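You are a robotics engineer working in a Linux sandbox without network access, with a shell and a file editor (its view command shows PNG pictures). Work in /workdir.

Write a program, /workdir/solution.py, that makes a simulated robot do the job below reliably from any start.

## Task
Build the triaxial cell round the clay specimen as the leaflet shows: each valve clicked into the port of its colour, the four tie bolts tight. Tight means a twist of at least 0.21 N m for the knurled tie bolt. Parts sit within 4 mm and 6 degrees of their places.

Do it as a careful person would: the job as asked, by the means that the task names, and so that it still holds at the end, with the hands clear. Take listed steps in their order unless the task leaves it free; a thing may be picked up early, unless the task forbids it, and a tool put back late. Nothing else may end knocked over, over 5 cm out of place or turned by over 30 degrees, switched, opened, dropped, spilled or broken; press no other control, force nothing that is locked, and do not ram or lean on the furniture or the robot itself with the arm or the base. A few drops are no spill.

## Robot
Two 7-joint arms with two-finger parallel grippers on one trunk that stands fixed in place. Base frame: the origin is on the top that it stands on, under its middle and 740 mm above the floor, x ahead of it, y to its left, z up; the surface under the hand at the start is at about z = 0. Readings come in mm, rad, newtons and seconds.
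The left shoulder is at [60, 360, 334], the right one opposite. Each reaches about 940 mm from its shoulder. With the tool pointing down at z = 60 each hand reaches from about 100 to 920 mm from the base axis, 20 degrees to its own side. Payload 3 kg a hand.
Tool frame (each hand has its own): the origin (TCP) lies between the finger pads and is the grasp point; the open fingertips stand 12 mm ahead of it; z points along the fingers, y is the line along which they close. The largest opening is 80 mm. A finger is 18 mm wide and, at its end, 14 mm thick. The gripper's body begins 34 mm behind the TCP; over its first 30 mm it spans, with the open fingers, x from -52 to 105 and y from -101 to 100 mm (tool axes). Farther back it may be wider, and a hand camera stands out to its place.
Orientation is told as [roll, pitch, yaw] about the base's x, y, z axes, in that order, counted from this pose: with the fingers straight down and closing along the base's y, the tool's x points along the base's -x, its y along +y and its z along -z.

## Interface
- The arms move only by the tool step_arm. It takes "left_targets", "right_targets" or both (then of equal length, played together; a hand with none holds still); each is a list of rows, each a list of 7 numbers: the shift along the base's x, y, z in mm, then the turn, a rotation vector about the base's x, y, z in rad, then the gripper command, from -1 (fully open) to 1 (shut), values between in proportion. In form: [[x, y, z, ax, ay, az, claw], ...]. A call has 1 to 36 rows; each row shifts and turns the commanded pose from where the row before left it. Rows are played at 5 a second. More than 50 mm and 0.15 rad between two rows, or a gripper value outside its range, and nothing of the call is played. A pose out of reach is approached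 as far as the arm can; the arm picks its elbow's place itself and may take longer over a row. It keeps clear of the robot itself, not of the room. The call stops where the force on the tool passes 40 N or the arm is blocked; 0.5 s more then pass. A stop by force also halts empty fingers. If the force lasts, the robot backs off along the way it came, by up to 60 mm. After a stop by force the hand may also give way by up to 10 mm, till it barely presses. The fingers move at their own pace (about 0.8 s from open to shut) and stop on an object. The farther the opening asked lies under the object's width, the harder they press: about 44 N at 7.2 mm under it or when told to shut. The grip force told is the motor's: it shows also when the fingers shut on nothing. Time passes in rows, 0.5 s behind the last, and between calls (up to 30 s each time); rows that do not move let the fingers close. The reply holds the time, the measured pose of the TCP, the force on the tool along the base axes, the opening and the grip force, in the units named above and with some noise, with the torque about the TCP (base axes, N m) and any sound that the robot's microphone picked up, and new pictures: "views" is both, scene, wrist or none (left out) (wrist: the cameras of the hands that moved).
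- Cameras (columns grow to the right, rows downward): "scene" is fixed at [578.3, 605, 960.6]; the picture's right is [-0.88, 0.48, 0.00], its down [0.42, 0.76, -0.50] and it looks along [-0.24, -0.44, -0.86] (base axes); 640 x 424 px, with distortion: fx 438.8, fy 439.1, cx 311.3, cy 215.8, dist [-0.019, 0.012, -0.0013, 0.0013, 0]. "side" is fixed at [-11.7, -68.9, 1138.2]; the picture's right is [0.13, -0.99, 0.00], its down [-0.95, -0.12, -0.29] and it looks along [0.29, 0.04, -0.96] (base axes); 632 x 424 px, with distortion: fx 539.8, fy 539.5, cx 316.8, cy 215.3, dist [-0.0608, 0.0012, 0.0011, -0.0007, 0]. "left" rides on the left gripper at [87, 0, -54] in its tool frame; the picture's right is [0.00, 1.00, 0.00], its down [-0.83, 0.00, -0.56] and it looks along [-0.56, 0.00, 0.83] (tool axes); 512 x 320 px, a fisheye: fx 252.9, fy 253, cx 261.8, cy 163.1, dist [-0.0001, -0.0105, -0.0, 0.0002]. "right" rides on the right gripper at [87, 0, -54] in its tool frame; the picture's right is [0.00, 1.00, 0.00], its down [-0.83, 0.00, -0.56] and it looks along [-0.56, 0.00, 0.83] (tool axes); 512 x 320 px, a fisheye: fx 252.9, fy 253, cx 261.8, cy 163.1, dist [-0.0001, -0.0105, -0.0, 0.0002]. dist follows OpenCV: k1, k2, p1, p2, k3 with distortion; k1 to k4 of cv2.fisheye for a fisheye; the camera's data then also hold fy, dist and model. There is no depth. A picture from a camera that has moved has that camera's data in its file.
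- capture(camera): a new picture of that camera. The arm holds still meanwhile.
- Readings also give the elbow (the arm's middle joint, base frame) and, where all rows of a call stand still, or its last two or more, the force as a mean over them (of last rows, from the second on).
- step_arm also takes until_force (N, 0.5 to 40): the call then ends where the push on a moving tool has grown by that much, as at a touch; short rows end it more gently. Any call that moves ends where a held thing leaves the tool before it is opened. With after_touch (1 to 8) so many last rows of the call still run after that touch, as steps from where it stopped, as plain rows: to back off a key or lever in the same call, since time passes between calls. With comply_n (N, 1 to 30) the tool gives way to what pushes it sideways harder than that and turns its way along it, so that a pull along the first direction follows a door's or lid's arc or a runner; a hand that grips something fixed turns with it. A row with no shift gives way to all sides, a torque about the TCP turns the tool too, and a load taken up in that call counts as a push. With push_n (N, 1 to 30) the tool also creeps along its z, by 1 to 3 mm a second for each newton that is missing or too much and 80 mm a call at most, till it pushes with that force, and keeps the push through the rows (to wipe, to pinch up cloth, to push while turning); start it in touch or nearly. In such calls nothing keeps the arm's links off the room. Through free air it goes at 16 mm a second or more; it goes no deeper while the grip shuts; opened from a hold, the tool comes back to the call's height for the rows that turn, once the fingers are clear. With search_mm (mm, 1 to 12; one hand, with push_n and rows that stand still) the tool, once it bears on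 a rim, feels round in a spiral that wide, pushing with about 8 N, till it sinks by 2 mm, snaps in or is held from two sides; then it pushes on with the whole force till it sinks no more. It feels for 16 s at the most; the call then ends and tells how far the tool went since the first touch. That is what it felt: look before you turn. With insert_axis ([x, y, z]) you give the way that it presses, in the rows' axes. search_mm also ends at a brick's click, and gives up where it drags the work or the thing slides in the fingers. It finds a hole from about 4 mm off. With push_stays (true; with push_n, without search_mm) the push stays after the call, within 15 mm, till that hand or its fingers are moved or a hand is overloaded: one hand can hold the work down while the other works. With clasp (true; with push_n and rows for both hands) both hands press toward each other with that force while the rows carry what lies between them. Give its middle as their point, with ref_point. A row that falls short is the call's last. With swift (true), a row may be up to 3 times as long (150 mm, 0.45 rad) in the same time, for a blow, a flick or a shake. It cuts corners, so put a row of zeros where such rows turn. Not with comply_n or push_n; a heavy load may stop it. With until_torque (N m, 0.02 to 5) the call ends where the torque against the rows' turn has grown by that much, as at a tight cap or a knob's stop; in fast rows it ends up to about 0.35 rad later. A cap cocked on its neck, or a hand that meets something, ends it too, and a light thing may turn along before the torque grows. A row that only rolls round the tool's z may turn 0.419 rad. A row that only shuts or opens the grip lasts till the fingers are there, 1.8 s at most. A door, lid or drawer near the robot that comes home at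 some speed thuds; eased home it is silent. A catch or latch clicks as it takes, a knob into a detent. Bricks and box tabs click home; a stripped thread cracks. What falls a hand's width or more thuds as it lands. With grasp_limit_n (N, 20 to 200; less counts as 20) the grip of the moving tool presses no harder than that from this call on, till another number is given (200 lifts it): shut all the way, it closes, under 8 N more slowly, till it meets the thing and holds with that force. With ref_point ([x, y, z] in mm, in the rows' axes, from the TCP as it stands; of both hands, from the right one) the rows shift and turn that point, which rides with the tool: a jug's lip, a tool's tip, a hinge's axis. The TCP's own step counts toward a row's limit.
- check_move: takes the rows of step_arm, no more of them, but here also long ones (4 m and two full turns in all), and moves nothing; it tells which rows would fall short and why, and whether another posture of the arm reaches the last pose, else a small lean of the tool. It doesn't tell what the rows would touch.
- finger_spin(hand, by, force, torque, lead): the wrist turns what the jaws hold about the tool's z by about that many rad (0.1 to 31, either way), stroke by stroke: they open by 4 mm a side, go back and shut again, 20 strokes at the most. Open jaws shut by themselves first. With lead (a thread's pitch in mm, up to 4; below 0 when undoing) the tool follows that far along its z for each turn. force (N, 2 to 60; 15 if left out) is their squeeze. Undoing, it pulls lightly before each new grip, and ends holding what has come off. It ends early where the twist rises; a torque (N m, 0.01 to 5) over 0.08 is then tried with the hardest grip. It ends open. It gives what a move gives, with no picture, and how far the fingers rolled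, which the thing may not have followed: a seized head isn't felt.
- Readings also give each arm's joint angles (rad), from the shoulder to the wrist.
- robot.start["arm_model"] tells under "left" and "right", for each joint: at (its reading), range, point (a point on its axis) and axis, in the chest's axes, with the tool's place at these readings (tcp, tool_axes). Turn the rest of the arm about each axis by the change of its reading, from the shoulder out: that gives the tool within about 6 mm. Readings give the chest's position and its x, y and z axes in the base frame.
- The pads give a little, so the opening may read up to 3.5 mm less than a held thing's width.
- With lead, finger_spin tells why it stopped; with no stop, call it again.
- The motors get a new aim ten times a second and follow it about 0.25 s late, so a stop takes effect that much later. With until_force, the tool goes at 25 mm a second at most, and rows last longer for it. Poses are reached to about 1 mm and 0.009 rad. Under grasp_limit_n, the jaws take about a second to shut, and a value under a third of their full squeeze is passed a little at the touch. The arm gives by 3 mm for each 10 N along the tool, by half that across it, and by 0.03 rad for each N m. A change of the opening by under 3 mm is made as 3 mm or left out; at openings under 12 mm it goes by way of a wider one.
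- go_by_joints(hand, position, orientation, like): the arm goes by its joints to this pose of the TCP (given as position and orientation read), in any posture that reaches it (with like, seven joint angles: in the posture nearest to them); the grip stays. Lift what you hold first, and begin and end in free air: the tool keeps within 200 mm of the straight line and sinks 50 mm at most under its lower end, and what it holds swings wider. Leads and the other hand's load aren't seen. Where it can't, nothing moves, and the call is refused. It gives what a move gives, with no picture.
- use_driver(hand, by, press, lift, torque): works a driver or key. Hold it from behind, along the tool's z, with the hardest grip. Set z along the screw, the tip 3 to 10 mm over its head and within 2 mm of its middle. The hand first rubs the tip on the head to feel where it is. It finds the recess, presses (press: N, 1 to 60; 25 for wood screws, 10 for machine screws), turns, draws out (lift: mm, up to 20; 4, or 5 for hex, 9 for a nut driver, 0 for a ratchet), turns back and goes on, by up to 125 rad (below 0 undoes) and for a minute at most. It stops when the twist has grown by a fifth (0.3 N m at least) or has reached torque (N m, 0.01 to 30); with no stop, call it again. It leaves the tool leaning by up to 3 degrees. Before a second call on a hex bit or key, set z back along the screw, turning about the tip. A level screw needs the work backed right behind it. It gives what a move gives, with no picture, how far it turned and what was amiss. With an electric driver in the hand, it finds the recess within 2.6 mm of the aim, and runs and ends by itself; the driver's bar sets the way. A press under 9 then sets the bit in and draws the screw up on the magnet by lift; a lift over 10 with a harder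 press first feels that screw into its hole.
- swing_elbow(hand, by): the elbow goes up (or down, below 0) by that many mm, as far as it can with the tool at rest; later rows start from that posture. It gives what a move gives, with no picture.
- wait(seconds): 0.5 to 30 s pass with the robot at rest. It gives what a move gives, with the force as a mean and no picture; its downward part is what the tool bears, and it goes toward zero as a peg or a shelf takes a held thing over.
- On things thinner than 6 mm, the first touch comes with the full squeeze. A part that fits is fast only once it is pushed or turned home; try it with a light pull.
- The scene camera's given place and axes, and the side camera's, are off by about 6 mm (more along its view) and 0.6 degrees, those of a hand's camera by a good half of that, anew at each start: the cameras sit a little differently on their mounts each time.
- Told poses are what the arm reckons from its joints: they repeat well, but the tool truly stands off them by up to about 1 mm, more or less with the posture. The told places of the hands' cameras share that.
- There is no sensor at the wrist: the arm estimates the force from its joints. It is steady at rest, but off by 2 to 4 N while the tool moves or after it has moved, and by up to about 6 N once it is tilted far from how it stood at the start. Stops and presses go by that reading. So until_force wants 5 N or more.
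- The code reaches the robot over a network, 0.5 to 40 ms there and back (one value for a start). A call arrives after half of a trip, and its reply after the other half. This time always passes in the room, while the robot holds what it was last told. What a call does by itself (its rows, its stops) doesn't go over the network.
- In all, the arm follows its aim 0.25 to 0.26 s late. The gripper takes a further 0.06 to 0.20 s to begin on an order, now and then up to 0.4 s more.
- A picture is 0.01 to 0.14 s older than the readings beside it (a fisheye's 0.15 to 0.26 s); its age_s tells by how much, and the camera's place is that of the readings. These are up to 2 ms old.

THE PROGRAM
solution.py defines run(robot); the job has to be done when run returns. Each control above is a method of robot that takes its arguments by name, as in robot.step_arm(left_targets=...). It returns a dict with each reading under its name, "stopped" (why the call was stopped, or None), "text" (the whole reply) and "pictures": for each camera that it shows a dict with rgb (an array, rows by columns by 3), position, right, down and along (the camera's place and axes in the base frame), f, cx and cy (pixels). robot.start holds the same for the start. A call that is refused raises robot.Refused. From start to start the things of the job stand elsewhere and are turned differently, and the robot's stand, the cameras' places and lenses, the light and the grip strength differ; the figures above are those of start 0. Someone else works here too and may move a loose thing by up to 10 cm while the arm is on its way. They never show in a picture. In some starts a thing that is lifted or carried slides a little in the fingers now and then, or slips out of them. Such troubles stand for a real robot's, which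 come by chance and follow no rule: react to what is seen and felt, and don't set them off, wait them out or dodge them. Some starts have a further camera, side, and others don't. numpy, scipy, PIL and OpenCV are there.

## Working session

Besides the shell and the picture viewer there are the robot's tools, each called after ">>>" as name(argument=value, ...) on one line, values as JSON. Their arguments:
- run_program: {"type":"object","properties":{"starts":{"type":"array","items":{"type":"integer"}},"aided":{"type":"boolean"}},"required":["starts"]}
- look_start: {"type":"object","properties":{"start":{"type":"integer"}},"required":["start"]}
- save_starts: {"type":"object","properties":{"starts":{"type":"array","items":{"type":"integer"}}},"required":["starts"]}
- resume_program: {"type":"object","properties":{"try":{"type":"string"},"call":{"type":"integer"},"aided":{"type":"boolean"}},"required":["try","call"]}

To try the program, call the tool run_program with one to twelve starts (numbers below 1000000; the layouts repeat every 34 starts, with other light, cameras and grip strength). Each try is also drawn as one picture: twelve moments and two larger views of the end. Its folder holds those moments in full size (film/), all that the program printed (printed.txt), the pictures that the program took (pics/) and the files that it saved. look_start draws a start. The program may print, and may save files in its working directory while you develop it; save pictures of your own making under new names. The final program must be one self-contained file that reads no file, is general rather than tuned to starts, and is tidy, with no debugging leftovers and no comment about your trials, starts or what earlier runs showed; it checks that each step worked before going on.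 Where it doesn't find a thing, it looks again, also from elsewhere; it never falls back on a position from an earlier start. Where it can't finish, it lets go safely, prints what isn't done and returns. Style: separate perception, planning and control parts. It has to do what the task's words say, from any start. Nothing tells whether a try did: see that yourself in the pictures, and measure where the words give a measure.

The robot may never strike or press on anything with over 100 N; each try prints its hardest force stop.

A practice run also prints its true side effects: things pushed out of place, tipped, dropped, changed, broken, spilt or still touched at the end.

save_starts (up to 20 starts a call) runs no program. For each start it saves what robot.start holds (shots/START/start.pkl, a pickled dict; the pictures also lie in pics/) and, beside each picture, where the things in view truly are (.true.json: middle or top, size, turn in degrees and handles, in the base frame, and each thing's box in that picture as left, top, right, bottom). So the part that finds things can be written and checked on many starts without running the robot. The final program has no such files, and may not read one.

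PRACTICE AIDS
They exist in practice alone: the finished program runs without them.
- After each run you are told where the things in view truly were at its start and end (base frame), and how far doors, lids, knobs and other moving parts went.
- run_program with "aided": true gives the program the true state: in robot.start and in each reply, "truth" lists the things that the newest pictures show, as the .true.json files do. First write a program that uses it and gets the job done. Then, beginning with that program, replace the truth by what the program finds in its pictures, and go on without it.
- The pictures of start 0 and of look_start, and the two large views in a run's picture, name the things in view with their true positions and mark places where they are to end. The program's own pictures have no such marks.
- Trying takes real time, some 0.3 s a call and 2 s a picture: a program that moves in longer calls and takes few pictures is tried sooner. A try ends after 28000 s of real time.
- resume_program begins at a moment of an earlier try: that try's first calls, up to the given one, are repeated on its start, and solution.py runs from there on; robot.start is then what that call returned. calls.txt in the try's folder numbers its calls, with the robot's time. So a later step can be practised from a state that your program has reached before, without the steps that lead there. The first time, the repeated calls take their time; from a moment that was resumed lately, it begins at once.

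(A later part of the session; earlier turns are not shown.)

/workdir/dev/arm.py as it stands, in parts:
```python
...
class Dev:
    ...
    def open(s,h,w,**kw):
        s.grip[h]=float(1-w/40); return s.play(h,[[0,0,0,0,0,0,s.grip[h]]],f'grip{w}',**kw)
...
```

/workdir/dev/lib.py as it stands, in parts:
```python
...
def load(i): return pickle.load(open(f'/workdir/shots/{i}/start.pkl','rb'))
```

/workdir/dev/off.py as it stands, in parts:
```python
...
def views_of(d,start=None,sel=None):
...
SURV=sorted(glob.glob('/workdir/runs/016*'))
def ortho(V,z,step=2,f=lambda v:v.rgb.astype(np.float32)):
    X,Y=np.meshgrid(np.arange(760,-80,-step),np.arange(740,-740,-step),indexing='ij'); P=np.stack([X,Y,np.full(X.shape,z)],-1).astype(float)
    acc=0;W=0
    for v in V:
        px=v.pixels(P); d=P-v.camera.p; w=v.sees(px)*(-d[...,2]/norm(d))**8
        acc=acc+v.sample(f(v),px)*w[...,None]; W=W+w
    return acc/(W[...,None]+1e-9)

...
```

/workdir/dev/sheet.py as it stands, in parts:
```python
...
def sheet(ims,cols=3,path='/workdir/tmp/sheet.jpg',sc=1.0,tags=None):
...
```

```bash
cd /workdir && cat src/f_plan.py src/h_ctrl.py
```

```text
def load_spheres(name, held):
    """Spheres round a part that the tool holds at the pose held."""
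    kind = kind_of(name)
    circle = heading(np.linspace(0, 2 * np.pi, 16, endpoint=False))
    if kind == "plate":
        parts = [beads([x, -46, 10], [x, 46, 10], 14, 1.3) for x in (-46, -15, 15, 46)]
    elif kind == "ring":
        parts = [np.c_[43 * circle + 2.5 * EZ, np.full(16, 4.5)]]
    elif kind == "chamber":
        parts = [beads([0, 0, 46], [0, 0, 94], 48), np.c_[38 * circle + 9 * EZ, np.full(16, 10)]]
    else:
        parts = []
        for radius, bottom, top in TURNED[kind]:
            if top - bottom >= 2 * radius:
                parts.append(beads([0, 0, bottom + radius], [0, 0, top - radius], radius * 1.2, 1.5))
            else:
                half = (top - bottom) / 2
                parts.append(np.c_[(radius - half) * circle[::2] + (bottom + half) * EZ, np.full(8, half + 1)])
    spheres = np.vstack(parts)
    return np.c_[held(spheres[:, :3]), spheres[:, 3]]


def robot_solids(chain):
    """The foot and column that an arm stands on."""
    foot = Pose([*chain.shoulder[:2], 0])
    shapes = [Solid.cylinder(72, 0, 80), Solid.cylinder(60, 0, 300), Solid.block((-160, 15), (-95, 95), (0, 18)),
              Solid.block((-145, 15), (-72, 72), (0, 85)), Solid.block((-115, 10), (-60, 60), (0, 120))]
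    return [s.at(foot) for s in shapes]


MAST = [Solid.cylinder(46, 0, 85), Solid.block((-118, 74), (-30, 30), (80, 110)),
        Solid.cylinder(21, 0, 1000).at(Pose([-4, 0, 100], turn(-EY * 0.212)))]


class Room:
    """Tells how near one arm comes to everything else.  Gaps are capped at FAR."""

    FAR = 60.0

    def __init__(self, chain, other, other_spheres, solids):
        self.chain = chain
        self.own = robot_solids(chain)
        self.solids = solids + MAST + robot_solids(other)
        self.other = other_spheres

    def gaps(self, centres, radii, solids):
        """Each sphere's distance from the solids."""
        gaps = np.full(centres.shape[:-1], self.FAR)
        radii = np.broadcast_to(radii, gaps.shape)
        for solid in solids:
            extent = np.abs(solid.pose.R) @ (solid.half + solid.rounding * vec(1, 1, 0)) + self.FAR
            near = centres[..., 2] - radii < solid.pose.p[2] + extent[2]
            for k in (0, 1):
                near &= np.abs(centres[..., k] - solid.pose.p[k]) - radii < extent[k]
            if near.any():
                gaps[near] = np.minimum(gaps[near], solid.distance(centres[near]) - radii[near])
        return gaps

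    def from_other_arm(self, centres, radii):
        gaps = np.full(centres.shape[:-1], self.FAR)
        radii = np.broadcast_to(radii, gaps.shape)
        where, size = self.other[:, :3], self.other[:, 3:]
        low, high = (where - size).min(0) - self.FAR, (where + size).max(0) + self.FAR
        near = ((centres + radii[..., None] > low) & (centres - radii[..., None] < high)).all(-1)
        if near.any():
            gaps[near] = (cdist(centres[near], where) - size.T).min(1) - radii[near]
        return gaps

    def tool_gaps(self, p, R, carried):
        """Gaps (..., n) of the carried spheres at tool poses, whatever the posture."""
        centres = carried[:, :3] @ np.swapaxes(R, -1, -2) + p[..., None, :]
        return self.gaps(centres, carried[:, 3], self.solids + self.own)

    def arm_gaps(self, q, carried):
        """Gaps (..., n) of the links' spheres, then of the carried ones."""
        chain = self.chain
        centres = chain.spheres(q, carried)
        radii = vec(chain.links[:, 3], carried[:, 3])
        link = vec(chain.link_of, np.full(len(carried), 6))
        gaps = np.minimum(self.gaps(centres, radii, self.solids), self.from_other_arm(centres, radii))
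        gaps[..., link == 0] = np.maximum(gaps[..., link == 0], self.FAR)
        outer, far = link >= 3, (link >= 4) & (radii > 12)
        gaps[..., outer] = np.minimum(gaps[..., outer], self.gaps(centres[..., outer, :], radii[outer], self.own))
        for k in np.flatnonzero(link <= 2):
            apart = norm(centres[..., far, :] - centres[..., k, None, :]) - radii[far] - radii[k]
            gaps[..., far] = np.minimum(gaps[..., far], apart + 10)
        lifted = np.flatnonzero(radii > 8)
        gaps[..., lifted] = np.minimum(gaps[..., lifted], centres[..., lifted, 2] - radii[lifted])
        return gaps, centres[..., 2] - radii


def ease(gaps, radii):
    """One figure for a set of gaps, in which fingers need less room than links.

    15 is comfortable and 3 is the least that will do.
    """
    return (gaps * np.interp(radii, [5, 12, 25, 45], [3.5, 1.5, 1.3, 0.6])).min(-1)


def crowding(clearance):
    return np.where(clearance < 3, np.inf, np.maximum(18 - clearance, 0) ** 2 / 25)


def between(way, count):
    """Positions and rotations at count steps along each leg of a way of poses."""
    p, R = [way[0].p], [way[0].R]
    share = np.arange(1, count + 1)[:, None] / count
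    for a, b in zip(way, way[1:]):
        twist = a.twist_to(b)
        p.extend(a.p + share * twist[:3])
        R.extend(turn(share * twist[3:]) @ a.R)
    return np.array(p), np.array(R)


# A way is a list of tool poses joined by straight moves.  It is entered at its last pose.
Option = namedtuple("Option", "cost way note")
Plan = namedtuple("Plan", "cost hand option entry inner")


def follow(room, q, p, R, carried):
    """Costs of running through the poses (n, steps) from postures q, and the last postures."""
    chain = room.chain
    radii = vec(chain.links[:, 3], carried[:, 3])
    cost, worst = np.zeros(len(q)), np.full(len(q), np.inf)
    q = q.copy()
    for k in range(p.shape[1]):
        live = np.flatnonzero(np.isfinite(cost))
        moved = chain.track(q[live], p[live, k], R[live, k])
        slack = chain.slack(moved)
        sound = (slack > 0.04) & (np.abs(moved - q[live]).max(-1) < 0.6) & (moved[:, 3] > 0.62)
        sound &= norm(chain.forward(moved)[0] - p[live, k]) < 1.5
        q[live] = moved
        worst[live] = np.minimum(worst[live], ease(room.arm_gaps(moved, carried)[0], radii))
        strain = 25 * np.maximum(0.3 - slack, 0) ** 2 + 6 * np.maximum(1.0 - moved[:, 3], 0) ** 2
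        cost[live] = np.where(sound & (worst[live] >= 3), np.maximum(cost[live], strain), np.inf)
    return cost + crowding(worst), q


def best_ways(room, hand, options, carried, now, steps=4, enough=3):
    """The cheapest options with postures for them, best first."""
    chain = room.chain
    if not options:
        return []
    p, R = map(np.array, zip(*(between(o.way, steps) for o in options)))
    own_cost = np.array([o.cost for o in options])
    bound = own_cost + crowding(ease(room.tool_gaps(p, R, carried), carried[:, 3]).min(-1))
    order = [k for k in np.argsort(bound, kind="stable") if np.isfinite(bound[k])]
    plans = []
    for first in range(0, len(order), 12):
        batch = np.array(order[first:first + 12])
        if len(plans) >= enough and plans[0].cost < bound[batch[0]] + 1.5:
            break
        which, inner = chain.postures(p[batch, 0], R[batch, 0])
        keep = chain.slack(inner) > 0.04
        which, inner = batch[which[keep]], inner[keep]
        if not len(inner):
            continue
        cost, entry = follow(room, inner, p[which], R[which], carried)
        middle = (chain.low + chain.high) / 2
        cost += own_cost[which] + 0.25 * np.abs(entry - now).max(-1) + 0.1 * norm(entry - now)
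        cost += 0.15 * ((inner - middle)[:, [0, 2, 4]] ** 2).sum(-1)
        for k in np.unique(which):
            best = min(np.flatnonzero(which == k), key=cost.__getitem__)
            if np.isfinite(cost[best]):
                plans.append(Plan(cost[best], hand, options[k], entry[best], inner[best]))
        plans.sort(key=lambda plan: plan.cost)
    return plans


def route(room, start, goal, carried, upright, rng):
    """Postures that lead from start to goal by straight joint moves, or None.

    The tool keeps well above the table where it can, and near upright if asked.
    """
    chain = room.chain
    ends = np.array([start, goal])
    end_gaps, end_heights = (np.min(v, -1) for v in room.arm_gaps(ends, carried))
    end_lean = angle_between(chain.forward(ends)[1][..., 2], -EZ).max()

    def free(q, margin, floor, lean):
        gaps, heights = room.arm_gaps(q, carried)
        away = np.abs(q[:, None] - ends).max(-1)
        fits = gaps.min(-1) >= np.minimum(margin, (end_gaps - 2 + 50 * away).min(-1))
        fits &= heights.min(-1) >= np.minimum(floor, (end_heights - 8 + 120 * away).min(-1))
        return fits & (angle_between(chain.forward(q)[1][..., 2], -EZ) < end_lean + lean)

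    def line(a, b):
        return np.linspace(a, b, int(np.abs(b - a).max() / 0.04) + 3)

    spots = chain.forward(ends)[0]
    for count, margin, floor, lean in ((60, 35, 160, 0.35), (200, 25, 120, 0.7), (400, 15, 60, 1.5)):
        lean = lean if upright else lean + 0.6
        if free(line(start, goal), margin, floor, lean).all():
            return [goal]
        mix = rng.uniform(-0.2, 1.2, (count, 1)).clip(0, 1)
        nodes = start + mix * (goal - start) + rng.normal(0, 1, (count, 7)) * rng.uniform(0.05, 0.5, (count, 1))
        raised = spots[0] + mix * (spots[1] - spots[0]) + rng.normal(0, 70, (count, 3)) * [1, 1, 0]
        raised[:, 2] += rng.uniform(0, 250, count)
        for share in (0.25, 0.5, 1.0):
            p, R = chain.forward(nodes[::2])
            level = turn(share * np.cross(R[..., 2], -EZ)) @ R
            nodes[::2] = chain.track(nodes[::2], p + share * (raised[::2] - p), level, 2)
        nodes = nodes[chain.slack(nodes) > 0.08]
        nodes = np.vstack([ends, nodes[free(nodes, margin + 5, floor, lean)]])
        length = cdist(nodes, nodes) + 0.3
        checked = set()
        for _ in range(3 * count):
            total, before = dijkstra(length, directed=False, indices=1, return_predecessors=True)
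            if not np.isfinite(total[0]):
                break
            path = [0]
            while path[-1] != 1:
                path.append(before[path[-1]])
            for edge in zip(path, path[1:]):
                if edge not in checked and not free(line(*nodes[list(edge)]), margin, floor, lean).all():
                    length[edge] = length[edge[::-1]] = 0
                    break
                checked.add(edge)
            else:
                return list(nodes[path[1:]])
    return None


def legs(chain, start, goal):
    """A straight joint move, cut into pieces in which the tool goes nearly straight."""
    p = chain.forward(np.linspace(start, goal, 9))[0]
    bulge = norm(p - np.linspace(p[0], p[-1], 9)).max()
    if bulge < 90 and p[:, 2].min() > min(p[0, 2], p[-1, 2]) - 25 and np.abs(goal - start)[:6].max() < 1.6:
        return [goal]
    middle = (start + goal) / 2
    return legs(chain, start, middle) + legs(chain, middle, goal)


# ============================================================================
# Control
# ============================================================================

class Trouble(Exception):
    """A step did not go as planned; it can be tried again."""


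class Arm:
    """One arm with its gripper and camera."""

    OPEN = 80.0

    def __init__(self, rig, hand):
        self.rig, self.robot, self.hand = rig, rig.robot, hand
        self.chain = Chain(rig.robot.start, hand)
        self.asked_opening = self.OPEN
        self.load = None
        self.held = None

    def reading(self, name):
        return np.array(self.rig.reply[f"{self.hand}_{name}"], float)

    @property
    def q(self):
        return self.reading("joint angles")

    @property
    def pose(self):
        return Pose(self.reading("position"), Rotation.from_euler("xyz", self.reading("orientation")).as_matrix() @ TOOL_DOWN)

    @property
    def opening(self):
        return float(self.reading("width"))

    def carried(self, opening=None, load=True):
        """Spheres round all that rides with the tool."""
        parts = [self.chain.hand, finger_spheres(self.opening if opening is None else opening)]
        if load and self.load:
            parts.append(load_spheres(self.load, self.held))
        return np.vstack(parts)

    def call(self, control, **arguments):
        try:
            self.rig.reply = getattr(self.robot, control)(**arguments)
        except self.robot.Refused as refusal:
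            raise Trouble(f"{control} was refused: {refusal}") from None
        return self.rig.reply

    def play(self, twists, **options):
        """Plays rows; returns why they were stopped, or None."""
        rows = [[*map(float, twist), 1 - 2 * self.asked_opening / self.OPEN] for twist in twists]
        for first in range(0, len(rows), 36):
            reply = self.call("step_arm", **{f"{self.hand}_targets": rows[first:first + 36]}, **options)
            if reply["stopped"]:
                return reply["stopped"]
        return None

    def shift(self, twist, speed, **options):
        count = int(np.ceil(max(norm(twist[:3]) / (speed / 5), norm(twist[3:]) / 0.1, 1)))
        return self.play([twist / count] * count, **options)

    def glide(self, pose, speed=100.0, **options):
        """A straight move that is meant to meet nothing."""
        stopped = self.shift(self.pose.twist_to(pose), speed, **options)
        if stopped or norm(self.pose.p - pose.p) > 6:
            raise Trouble(f"the {self.hand} hand did not arrive: {stopped or 'out of reach'}")

    def settle(self, pose, within=0.5, lever=60.0, tries=3):
        """Trims the tool's pose, which a single move reaches to about 1 mm."""
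        for _ in range(tries):
            twist = self.pose.twist_to(pose)
            if norm(twist[:3]) < within + 0.2 and norm(twist[3:5]) * lever < within:
                break
            self.glide(pose, 40)

    def feel(self, by, force=6.0, speed=10.0):
        """Moves until the tool is pushed back with that force; tells whether it was."""
        return self.shift(vec(by, 0, 0, 0), speed, until_force=force) is not None

    def set_opening(self, opening, force=None):
        self.asked_opening = float(np.clip(opening, 0, self.OPEN))
        self.play([np.zeros(6)], **({} if force is None else {"grasp_limit_n": force}))

    def rest(self, seconds=0.5):
        self.call("wait", seconds=seconds)

    def go_to_posture(self, q):
        """A straight joint move.  One that is refused is made in halves, a short one by rows."""
        pose = self.chain.pose(q)
        try:
            reply = self.call("go_by_joints", hand=self.hand, position=pose.p.tolist(),
                              orientation=Rotation.from_matrix(pose.R @ TOOL_DOWN).as_euler("xyz").tolist(),
                              like=self.chain.to_ask_for(q).tolist())
        except Trouble:
            if np.abs(q - self.q).max() < 0.12:
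                return self.glide(pose)
            self.go_to_posture((self.q + q) / 2)
            return self.go_to_posture(q)
        if reply["stopped"]:
            raise Trouble(f"the {self.hand} arm was stopped on its way: {reply['stopped']}")

    def distance_from(self, q):
        """How far any part of the arm is from where it would be in posture q."""
        here, there = self.chain.spheres(np.array([self.q, q]), self.chain.hand)
        return norm(here - there).max()


class Rig:
    """Both arms, and what is known of the things around them."""

    def __init__(self, robot):
        self.robot, self.reply = robot, robot.start
        self.arms = {hand: Arm(self, hand) for hand in ("left", "right")}
        self.things = {}
        self.rng = np.random.default_rng(0)

    def other(self, arm):
        return self.arms["right" if arm.hand == "left" else "left"]

    def room(self, arm, without=(), other_q=None):
        other = self.other(arm)
        carried = other.carried()
        centres = other.chain.spheres(other.q if other_q is None else other_q, carried)
        spheres = np.c_[centres, vec(other.chain.links[:, 3], carried[:, 3])]
        solids = [s.at(pose) for name, pose in self.things.items() if name not in without for s in SHAPES[kind_of(name)]]
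        return Room(arm.chain, other.chain, spheres, solids)

    def travel(self, arm, goal):
        """Takes an arm to a posture through free air."""
        for _ in range(4):
            if arm.distance_from(goal) < 3:
                return
            path = route(self.room(arm), arm.q, goal, arm.carried(), arm.load is not None, self.rng)
            if path is None:
                raise Trouble(f"no way for the {arm.hand} arm")
            for leg in [leg for a, b in zip([arm.q] + path, path) for leg in legs(arm.chain, a, b)]:
                arm.go_to_posture(leg)
                if arm.distance_from(leg) > 30:
                    break
            else:
                return
        raise Trouble(f"the {arm.hand} arm does not take the planned posture")
```

```bash
cd /workdir && cat solution.py dev/lib.py dev/off.py dev/t_search.py dev/exp2.py dev/sheet.py; ls runs | tr '\n' ' '; ls shots | wc -l
```

```text
import sys; sys.path.insert(0,'/workdir/dev')
from exp2 import *
SHAPES['unseen']=[Solid.block((150,900),(-800,800),(0,270))]
CAM=vec(86.6,0,-53.5); ALONG=vec(-0.563,0,0.8265)
def aim(point,yaw,tilt,dist):
    R=Pose.tool([0,0,0],yaw,tilt).R
    return Pose(point-R@(CAM+dist*ALONG),R)
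def run(robot):
  try:
    rig=Rig(robot); rig.things['unseen']=Pose(); L,R=rig.arms['left'],rig.arms['right']
    for a in (L,R):
        park(rig,rig.other(a)); s=a.chain.side
        for x,y in ((470,60),(130,110),(250,260),(480,290),(480,540),(230,550))[::s]:
            opts=[Option(3*(0.6-t)+0.3*abs(wrap(yw))+0.004*(d-430),[aim(vec(x,s*y,0),yw,t,d)]*2,(yw,t,d)) for yw in ALL[::2] for t in (0.6,0.45,0.3) for d in (430,480)]
            pl=best_ways(rig.room(a),a.hand,opts,a.carried(),a.q,steps=1)
            P=pl[0]; rig.travel(a,P.entry); log(a.hand,x,y,np.round(P.option.note,2),round(P.cost,1),P.entry,rig.reply['clock']); shot(a,f'{a.hand} {x} {y}')
  finally: save(); pickle.dump({k:v for k,v in robot.start.items()},open('start.pkl','wb'))
import glob,os,pickle
_src=''.join(open(f).read() for f in sorted(glob.glob('/workdir/src/*.py')))
open('/workdir/tmp/joined.py','w').write(_src)
exec(compile(_src,'/workdir/tmp/joined.py','exec'),globals())
np.set_printoptions(precision=2,suppress=True,linewidth=170)
def load(i): return pickle.load(open(f'/workdir/shots/{i}/start.pkl','rb'))
from lib import *
import glob
from sheet import sheet
def arm_spheres(chains,state,own):
    out=[]
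    for h,c in chains.items():
        q=np.array(state[h+'_joint angles']); car=c.hand if h!=own else np.zeros((0,4))
        s=np.c_[c.spheres(q,car),vec(c.links[:,3],car[:,3])]
        if h==own: s=s[c.link_of<4]
        out.append(s); x,y=c.shoulder[:2]
        out+=[beads([x,y,30],[x,y,300],66),beads([x-100,y,40],[x-30,y,40],70)]
    out+=[beads([0,0,30],[0,0,60],48),beads([-90,0,95],[50,0,95],32),beads([-4,0,100],[-150,0,780],24,1.5)]
    return np.vstack(out)
def views_of(d,start=None,sel=None):
    S=pickle.load(open(d+'/shots.pkl','rb')); st=pickle.load(open(d+'/start.pkl','rb')) if start is None else load(start)
    chains={h:Chain(st,h) for h in('left','right')}; eyes={h:Eye() for h in chains}; V=[]; T={}
    S=[s for s in S if s['cam'] in chains]
    for s in S:
        h=s['cam']; z=s['state']; eyes[h].note(Pose(z[h+'_position'],Rotation.from_euler('xyz',z[h+'_orientation']).as_matrix()@TOOL_DOWN),s['pic'])
    for s in S:
        h=s['cam']; z=s['state']; v=View(s['pic'],eyes[h],z[h+'_width'],arm_spheres(chains,z,h)); v.tag=s['tag']; v.truth=s.get('truth'); v.hand=h; V.append(v)
        for t in s.get('truth') or []: T[(t['name'],tuple(t['centre']))]=t
    for h,e in eyes.items():
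        c=[v.table_colour() for v in V if v.hand==h]
        if c: e.white=np.median(c,0)
    return V,list(T.values())
SURV=sorted(glob.glob('/workdir/runs/016*'))
def ortho(V,z,step=2,f=lambda v:v.rgb.astype(np.float32)):
    X,Y=np.meshgrid(np.arange(760,-80,-step),np.arange(740,-740,-step),indexing='ij'); P=np.stack([X,Y,np.full(X.shape,z)],-1).astype(float)
    acc=0;W=0
    for v in V:
        px=v.pixels(P); d=P-v.camera.p; w=v.sees(px)*(-d[...,2]/norm(d))**8
        acc=acc+v.sample(f(v),px)*w[...,None]; W=W+w
    return acc/(W[...,None]+1e-9)

def draw(v,name,pose,others=(),sc=3,half=70,m=None):
    m=match_edges(v,name,pose,others,1.5); px=v.pixels(pose(m.points)); off=misfit(m,pose)
    if not len(px): return np.zeros((420,420,3),np.uint8)
    u0=(px.min(0)+px.max(0))/2; half=max(np.ptp(px,axis=0).max()/2+8,20); sc=210/half
    M=np.array([[sc,0,sc*(half-u0[0])],[0,sc,sc*(half-u0[1])]])
    im=cv2.warpAffine(np.ascontiguousarray(v.rgb[:,:,::-1]),M,(420,420),flags=cv2.INTER_CUBIC)
    for u,s,o in zip(px,m.strength,off):
        q=M@[*u,1]; cv2.circle(im,(int(q[0]*16),int(q[1]*16)),18,(0,255,0) if s>0.5 and abs(o)<1 else (255,0,255),-1,cv2.LINE_AA,4)
    return im
NAMES={'cell base':'base','porous stone':'stone','clay specimen':'specimen','specimen top cap':'cap','seal ring':'ring','clear chamber':'chamber','top plate':'plate','loading piston':'piston','piston anvil':'anvil','knurled tie bolt':'bolt','valve stand':'valve stand',**{f'{c} valve':f'valve {c}' for c in COLOURS}}
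def centre_of(n,pose): return pose([0,-25,0]) if n=='base' else pose([0,0,23.5]) if n.startswith('valve') and n!='valve stand' else pose.p
def err(n,pose,T):
    c=[centre_of(n,pose)[:2]-t['centre'][:2] for t in T if NAMES.get(t['name'])==(n if n in NAMES.values() else kind_of(n))]
    return min(c,key=norm) if c else vec(np.nan,np.nan)
from off import *
import time,sys
from collections import defaultdict
out=defaultdict(list); tm=defaultdict(float)
for d in SURV:
    V,T=views_of(d)
    for n,look in LOOKS.items():
        if n=='piston' or (len(sys.argv)>1 and not n.startswith(tuple(sys.argv[1:]))): continue
        t=time.time(); f=search(V,look,vec(330,0,0),(390,700),count=5 if n=='bolt' else 3); tm[n]+=time.time()-t
        out[n].append(' '.join(f'{s:.2f}'+('*' if norm(err(n,p,T))<6 else f'({p.p[0]:.0f},{p.p[1]:.0f})' ) for s,p in (f[:3] if n=='stone' else f[2:] if n=='bolt' else f[:2])))
for n in out: print(f'{n:12s} {tm[n]/len(SURV):.1f}s',' | '.join(out[n]))
from lib import *
import time
LOG=open('log.txt','w')
def log(*a): print(*a,file=LOG,flush=True)
SHOTS=[]
def extra(l): return ' | '.join(x for x in l['text'].split('\n') if not x.startswith(('left_','right_','chest','clock','left joints','right joints')))[:400]
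def note(a,tag):
    l=a.rig.reply; h=a.hand
    log(f"{tag} p={l[h+'_position']} F={l[h+'_wrist_force']} Tz={l[h+'_ft_torque'][2]} w={l[h+'_width']} g={l[h+'_gripper_force']} {extra(l)}".replace('stopped in row','@').replace('the force on the tool changed by as much as was asked; the commanded pose now lies on the row\'s line, as far along as the tool got','touch'))
def shot(a,tag,cam=None):
    a.rest(); r=a.robot.capture(camera=cam or a.hand)
    SHOTS.append(dict(cam=cam or a.hand,tag=tag,pic=r['pictures'][cam or a.hand],truth=r.get('truth'),state={k:v for k,v in a.rig.reply.items() if k not in('pictures','text','arm_model','truth')})); return r
def show(a,*names):
    for t in shot(a,'truth','side')['truth']:
        if t['name'] in names: log('   TRUE',t['name'],t['centre'],t['yaw'],t['tilt'],t['foot_top_z'])
def save(): pickle.dump(SHOTS,open('shots.pkl','wb'))
_g=Arm.go_to_posture
def gp(s,q):
    _g(s,q); e=np.abs(s.q-q).max()
    if e>0.04 or extra(s.rig.reply): log('   gj err',np.round(s.q-q,2),extra(s.rig.reply))
Arm.go_to_posture=gp
def reach(rig,a,p,yaws,up,without=(),opening=None,tilt=0):
    opts=[Option(0.01*i,[Pose.tool(p(y) if callable(p) else p,y,tilt),Pose.tool((p(y) if callable(p) else p)+EZ*up,y,tilt)],y) for i,y in enumerate(yaws)]
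    t=time.time(); pl=best_ways(rig.room(a,without),a.hand,opts,a.carried(opening,False),a.q); t=time.time()-t
    P=pl[0]; rig.travel(a,P.entry); log(f'  plan {t:.1f}s cost {P.cost:.1f} yaw {np.degrees(P.option.note):.0f} q',P.inner)
    return P.option.way[0]
def park(rig,a):
    s=a.chain.side; reach(rig,a,vec(260,s*740,430),[s*1.0],10)
ALL=np.radians(np.arange(-180,180,15))
def world28(rig):
    F=lambda x,y,z=0,yaw=0: Pose.flat([x,y,z],np.radians(yaw))
    rig.things.update({'base':F(251.3,93.9,0,4),'stone 1':F(336,312,17),'stone 2':F(322,243,17),'ring':F(354,405,17),'specimen':F(410,130),'cap':F(446,53),'chamber':F(519,383),'plate':F(448,-67,0,-93),'anvil':F(540,-227),'piston':F(363,-325,6),
      **{f'bolt {k}':F(411+48.4*k,-338-13*k,6) for k in range(4)},'bolt rack':F(460,-351,0,-15),'tray':F(342,341,0,79),'leaflet':F(600,60,0,0)})
class X:
    def __init__(s,rig): s.rig=rig; s.T=rig.things; s.A=s.T['base'].p
    def pick(s,a,name,p,yaws,w,force,up=60,without=()):
        rig,T=s.rig,s.T
        a.set_opening(w); g=reach(rig,a,p,yaws,up,(name,'tray',*without),w); shot(a,name+' pre'); a.glide(g,50); a.settle(g); a.set_opening(0,force); note(a,name+' grip')
        a.load=name; a.held=a.pose.inverse()*T.pop(name); a.glide(g.shifted(EZ*up),50); note(a,'lifted'); shot(a,name+' lifted')
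    def over(s,a,z,yaws=ALL,up=40,xy=None,without=None,stop=8):
        h=a.held; xy=s.A if xy is None else xy
        g=reach(s.rig,a,lambda y: vec(xy[:2],z)-Pose.tool([0,0,0],y).R@h.p,yaws,up,tuple(s.T) if without is None else without); g2=g.shifted(EZ*stop); a.glide(g2,50); a.settle(g2); shot(a,a.load+' over'); return g
    def drop(s,a,w,up=50):
        s.T[a.load]=a.pose*a.held; a.load=None; a.set_opening(w); a.glide(a.pose.shifted(EZ*up),50)
def tr(a,*names):
    log('      T',[(t['name'][:7],t['centre'],t['yaw'],t['tilt']) for t in a.rig.reply.get('truth',[]) if t['name'].startswith(names) and (not t['name'].startswith('knur') or t['centre'][1]>-100)])
_n=note
def note(a,tag):
    l=a.rig.reply; h=a.hand
    import re
    log(f"{tag} t={l['clock']} p={l[h+'_position']} o={l[h+'_orientation']} F={l[h+'_wrist_force']} M={l[h+'_ft_torque']} w={l[h+'_width']} g={l[h+'_gripper_force']} {re.sub(r'stops so far: [^|]*','',extra(l))}".replace('stopped in row','@').replace('the force on the tool changed by as much as was asked; the commanded pose now lies on the row\'s line, as far along as the tool got','touch'))
import sys,pickle,numpy as np,cv2,glob
def lastrun(pat='*'): return sorted(glob.glob('/workdir/runs/'+pat))[-1]
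def sheet(ims,cols=3,path='/workdir/tmp/sheet.jpg',sc=1.0,tags=None):
    out=[]
    H=max(i.shape[0] for i in ims); W=max(i.shape[1] for i in ims)
    for k,im in enumerate(ims):
        b=np.zeros((H,W,3),np.uint8); b[:im.shape[0],:im.shape[1]]=im if im.ndim==3 else im[...,None]
        b=cv2.resize(b,None,fx=sc,fy=sc,interpolation=cv2.INTER_CUBIC if sc>1 else cv2.INTER_AREA)
        if tags: cv2.putText(b,str(tags[k]),(4,16),0,0.55,(0,255,255),1,cv2.LINE_AA)
        out.append(b)
    while len(out)%cols: out.append(np.zeros_like(out[0]))
    cv2.imwrite(path,np.vstack([np.hstack(out[i:i+cols]) for i in range(0,len(out),cols)]),[1,92])
if __name__=='__main__':
    S=pickle.load(open(lastrun(sys.argv[1]+'*')+'/shots.pkl','rb'))
    idx=eval(sys.argv[2]) if len(sys.argv)>2 else range(len(S))
    sheet([S[i]['pic']['rgb'][:,:,::-1] for i in idx],int(sys.argv[3]) if len(sys.argv)>3 else 3,sc=float(sys.argv[4]) if len(sys.argv)>4 else 1,tags=[f"{i} {S[i]['tag']}" for i in idx])
def planeview(p,c,ex,ey,half,sc=5,grid=10):
    from geo import project
    g=np.arange(-half,half,1/sc); U,V=np.meshgrid(g,-g)
    P=np.asarray(c,float)+U[...,None]*np.asarray(ex,float)+V[...,None]*np.asarray(ey,float); uv=project(p,P).astype(np.float32)
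    im=cv2.remap(np.ascontiguousarray(p['rgb'][:,:,::-1]),uv[...,0],uv[...,1],cv2.INTER_CUBIC)
    if grid:
        for a in np.arange(-(half//grid)*grid,half,grid):
            for b in np.arange(-(half//grid)*grid,half,grid):
                cv2.circle(im,(int(round((a+half)*sc)),int(round((half-b)*sc))),2 if (a==0 or b==0) else 1,(255,0,255),-1)
    return im
def circles(p,c,spec,sc=4,half=70,axis=(0,0,1)):
    from geo import project
    axis=np.array(axis,float); e1=np.cross(axis,[0.3,0.2,0.1] if abs(axis[2])>.9 else [0,0,1]); e1/=np.linalg.norm(e1); e2=np.cross(axis,e1)
    u0=project(p,np.array(c,float)+axis*np.mean([z for r,z in spec]))
    M=np.array([[sc,0,sc*(half-u0[0])],[0,sc,sc*(half-u0[1])]])
    im=cv2.warpAffine(np.ascontiguousarray(p['rgb'][:,:,::-1]),M,(2*half*sc,2*half*sc),flags=cv2.INTER_CUBIC)
    t=np.linspace(0,2*np.pi,48,endpoint=False)
    for r,z in spec:
        for u in project(p,np.array(c,float)+axis*z+r*(np.cos(t)[:,None]*e1+np.sin(t)[:,None]*e2)):
            q=M@[*u,1]; cv2.circle(im,(int(q[0]*16),int(q[1]*16)),14,(255,0,255),-1,cv2.LINE_AA,4)
    return im
003_start0 004_start13 005_start13 006_start13 007_start28 008_start28 009_start28 010_start28 011_start28 012_start28 013_start28 014_start28 015_start28 016_start34 016_start38 016_start39 016_start40 016_start44 016_start45 016_start46 016_start59 34
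```

View /workdir/start0/pics/000_side.png

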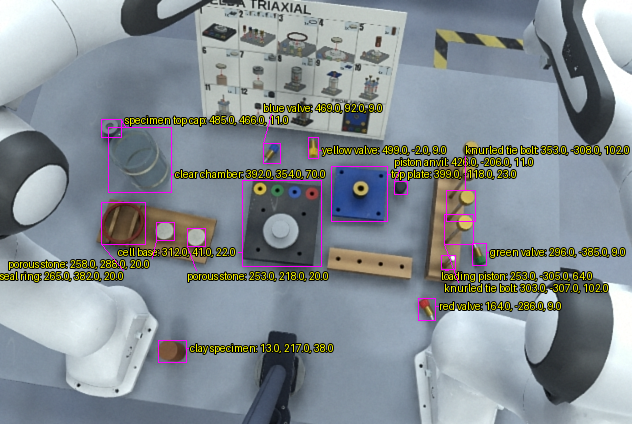

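```bash
cd /workdir/dev && python3 sheet.py 016_start39 "range(12)" 3 0.9; cat truth.py | head -30; ls ../runs/016_start39; python3 - <<'E'
import json
print(json.dumps(json.load(open('/workdir/shots/5/pics/'+sorted(__import__('os').listdir('/workdir/shots/5/pics'))[-1])))[:1500] if False else '')
import os;print(os.listdir('/workdir/shots/5'),os.listdir('/workdir/shots/5/pics'))
E
```

```text
import json,glob,numpy as np
def truth(i):
    out={}
    for f in glob.glob(f'/workdir/shots/{i}/pics/*.true.json'):
        for t in json.load(open(f))['things']:
            key=(t['name'],tuple(t['centre']))
            out[key]=t
    return list(out.values())
if __name__=='__main__':
    names=sorted({t['name'] for i in range(34) for t in truth(i)})
    print(names)
    for n in names:
        print('==',n)
        s=''
        for i in range(34):
            ts=[t for t in truth(i) if t['name']==n]
            s+=f"{i}:"+' '.join(f"({t['centre'][0]:.0f},{t['centre'][1]:.0f},{t['centre'][2]:.0f};{t['yaw']:.0f})" for t in ts)+'  '
        print(s)
        print({(tuple(t['size']),t['tilt']) for i in range(34) for t in truth(i) if t['name']==n}, {k for i in range(34) for t in truth(i) if t['name']==n for k in t})
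calls.txt
film
film.png
log.txt
pics
printed.txt
shots.pkl
solution.py
start.pkl

['start.pkl', 'pics'] ['000_scene.png', '000_left.json', '000_left.png', '000_side.true.json', '000_scene.json', '000_scene.true.json', '000_right.true.json', '000_right.png', '000_left.true.json', '000_side.json', '000_right.json', '000_side.png']
```

View /workdir/tmp/sheet.jpg

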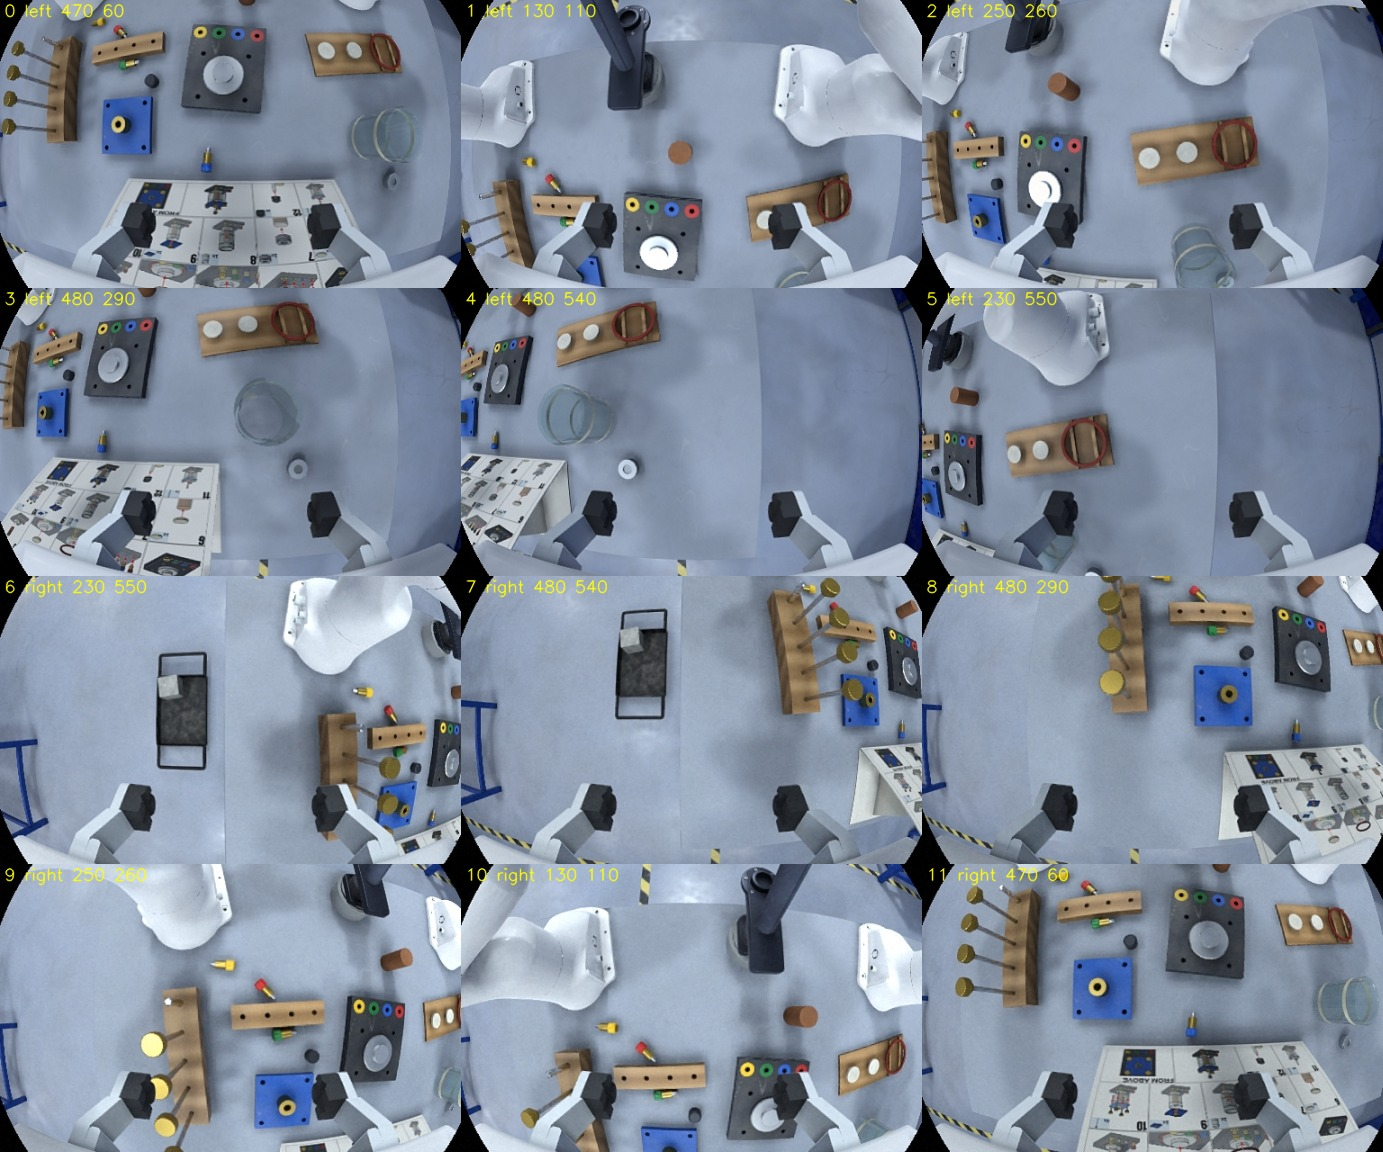

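```bash
cd /workdir/dev && cat > t_leaf.py <<'E'
from off import *
ims=[]
for d in SURV:
    V,T=views_of(d)
    o=ortho(V,0,step=3)
    ims.append(o[:,:,::-1].astype(np.uint8))
sheet(ims,3,sc=1.0,tags=[d[-7:] for d in SURV])
print(ims[0].shape)
E
python3 t_leaf.py
```

```text
(280, 494, 3)
```

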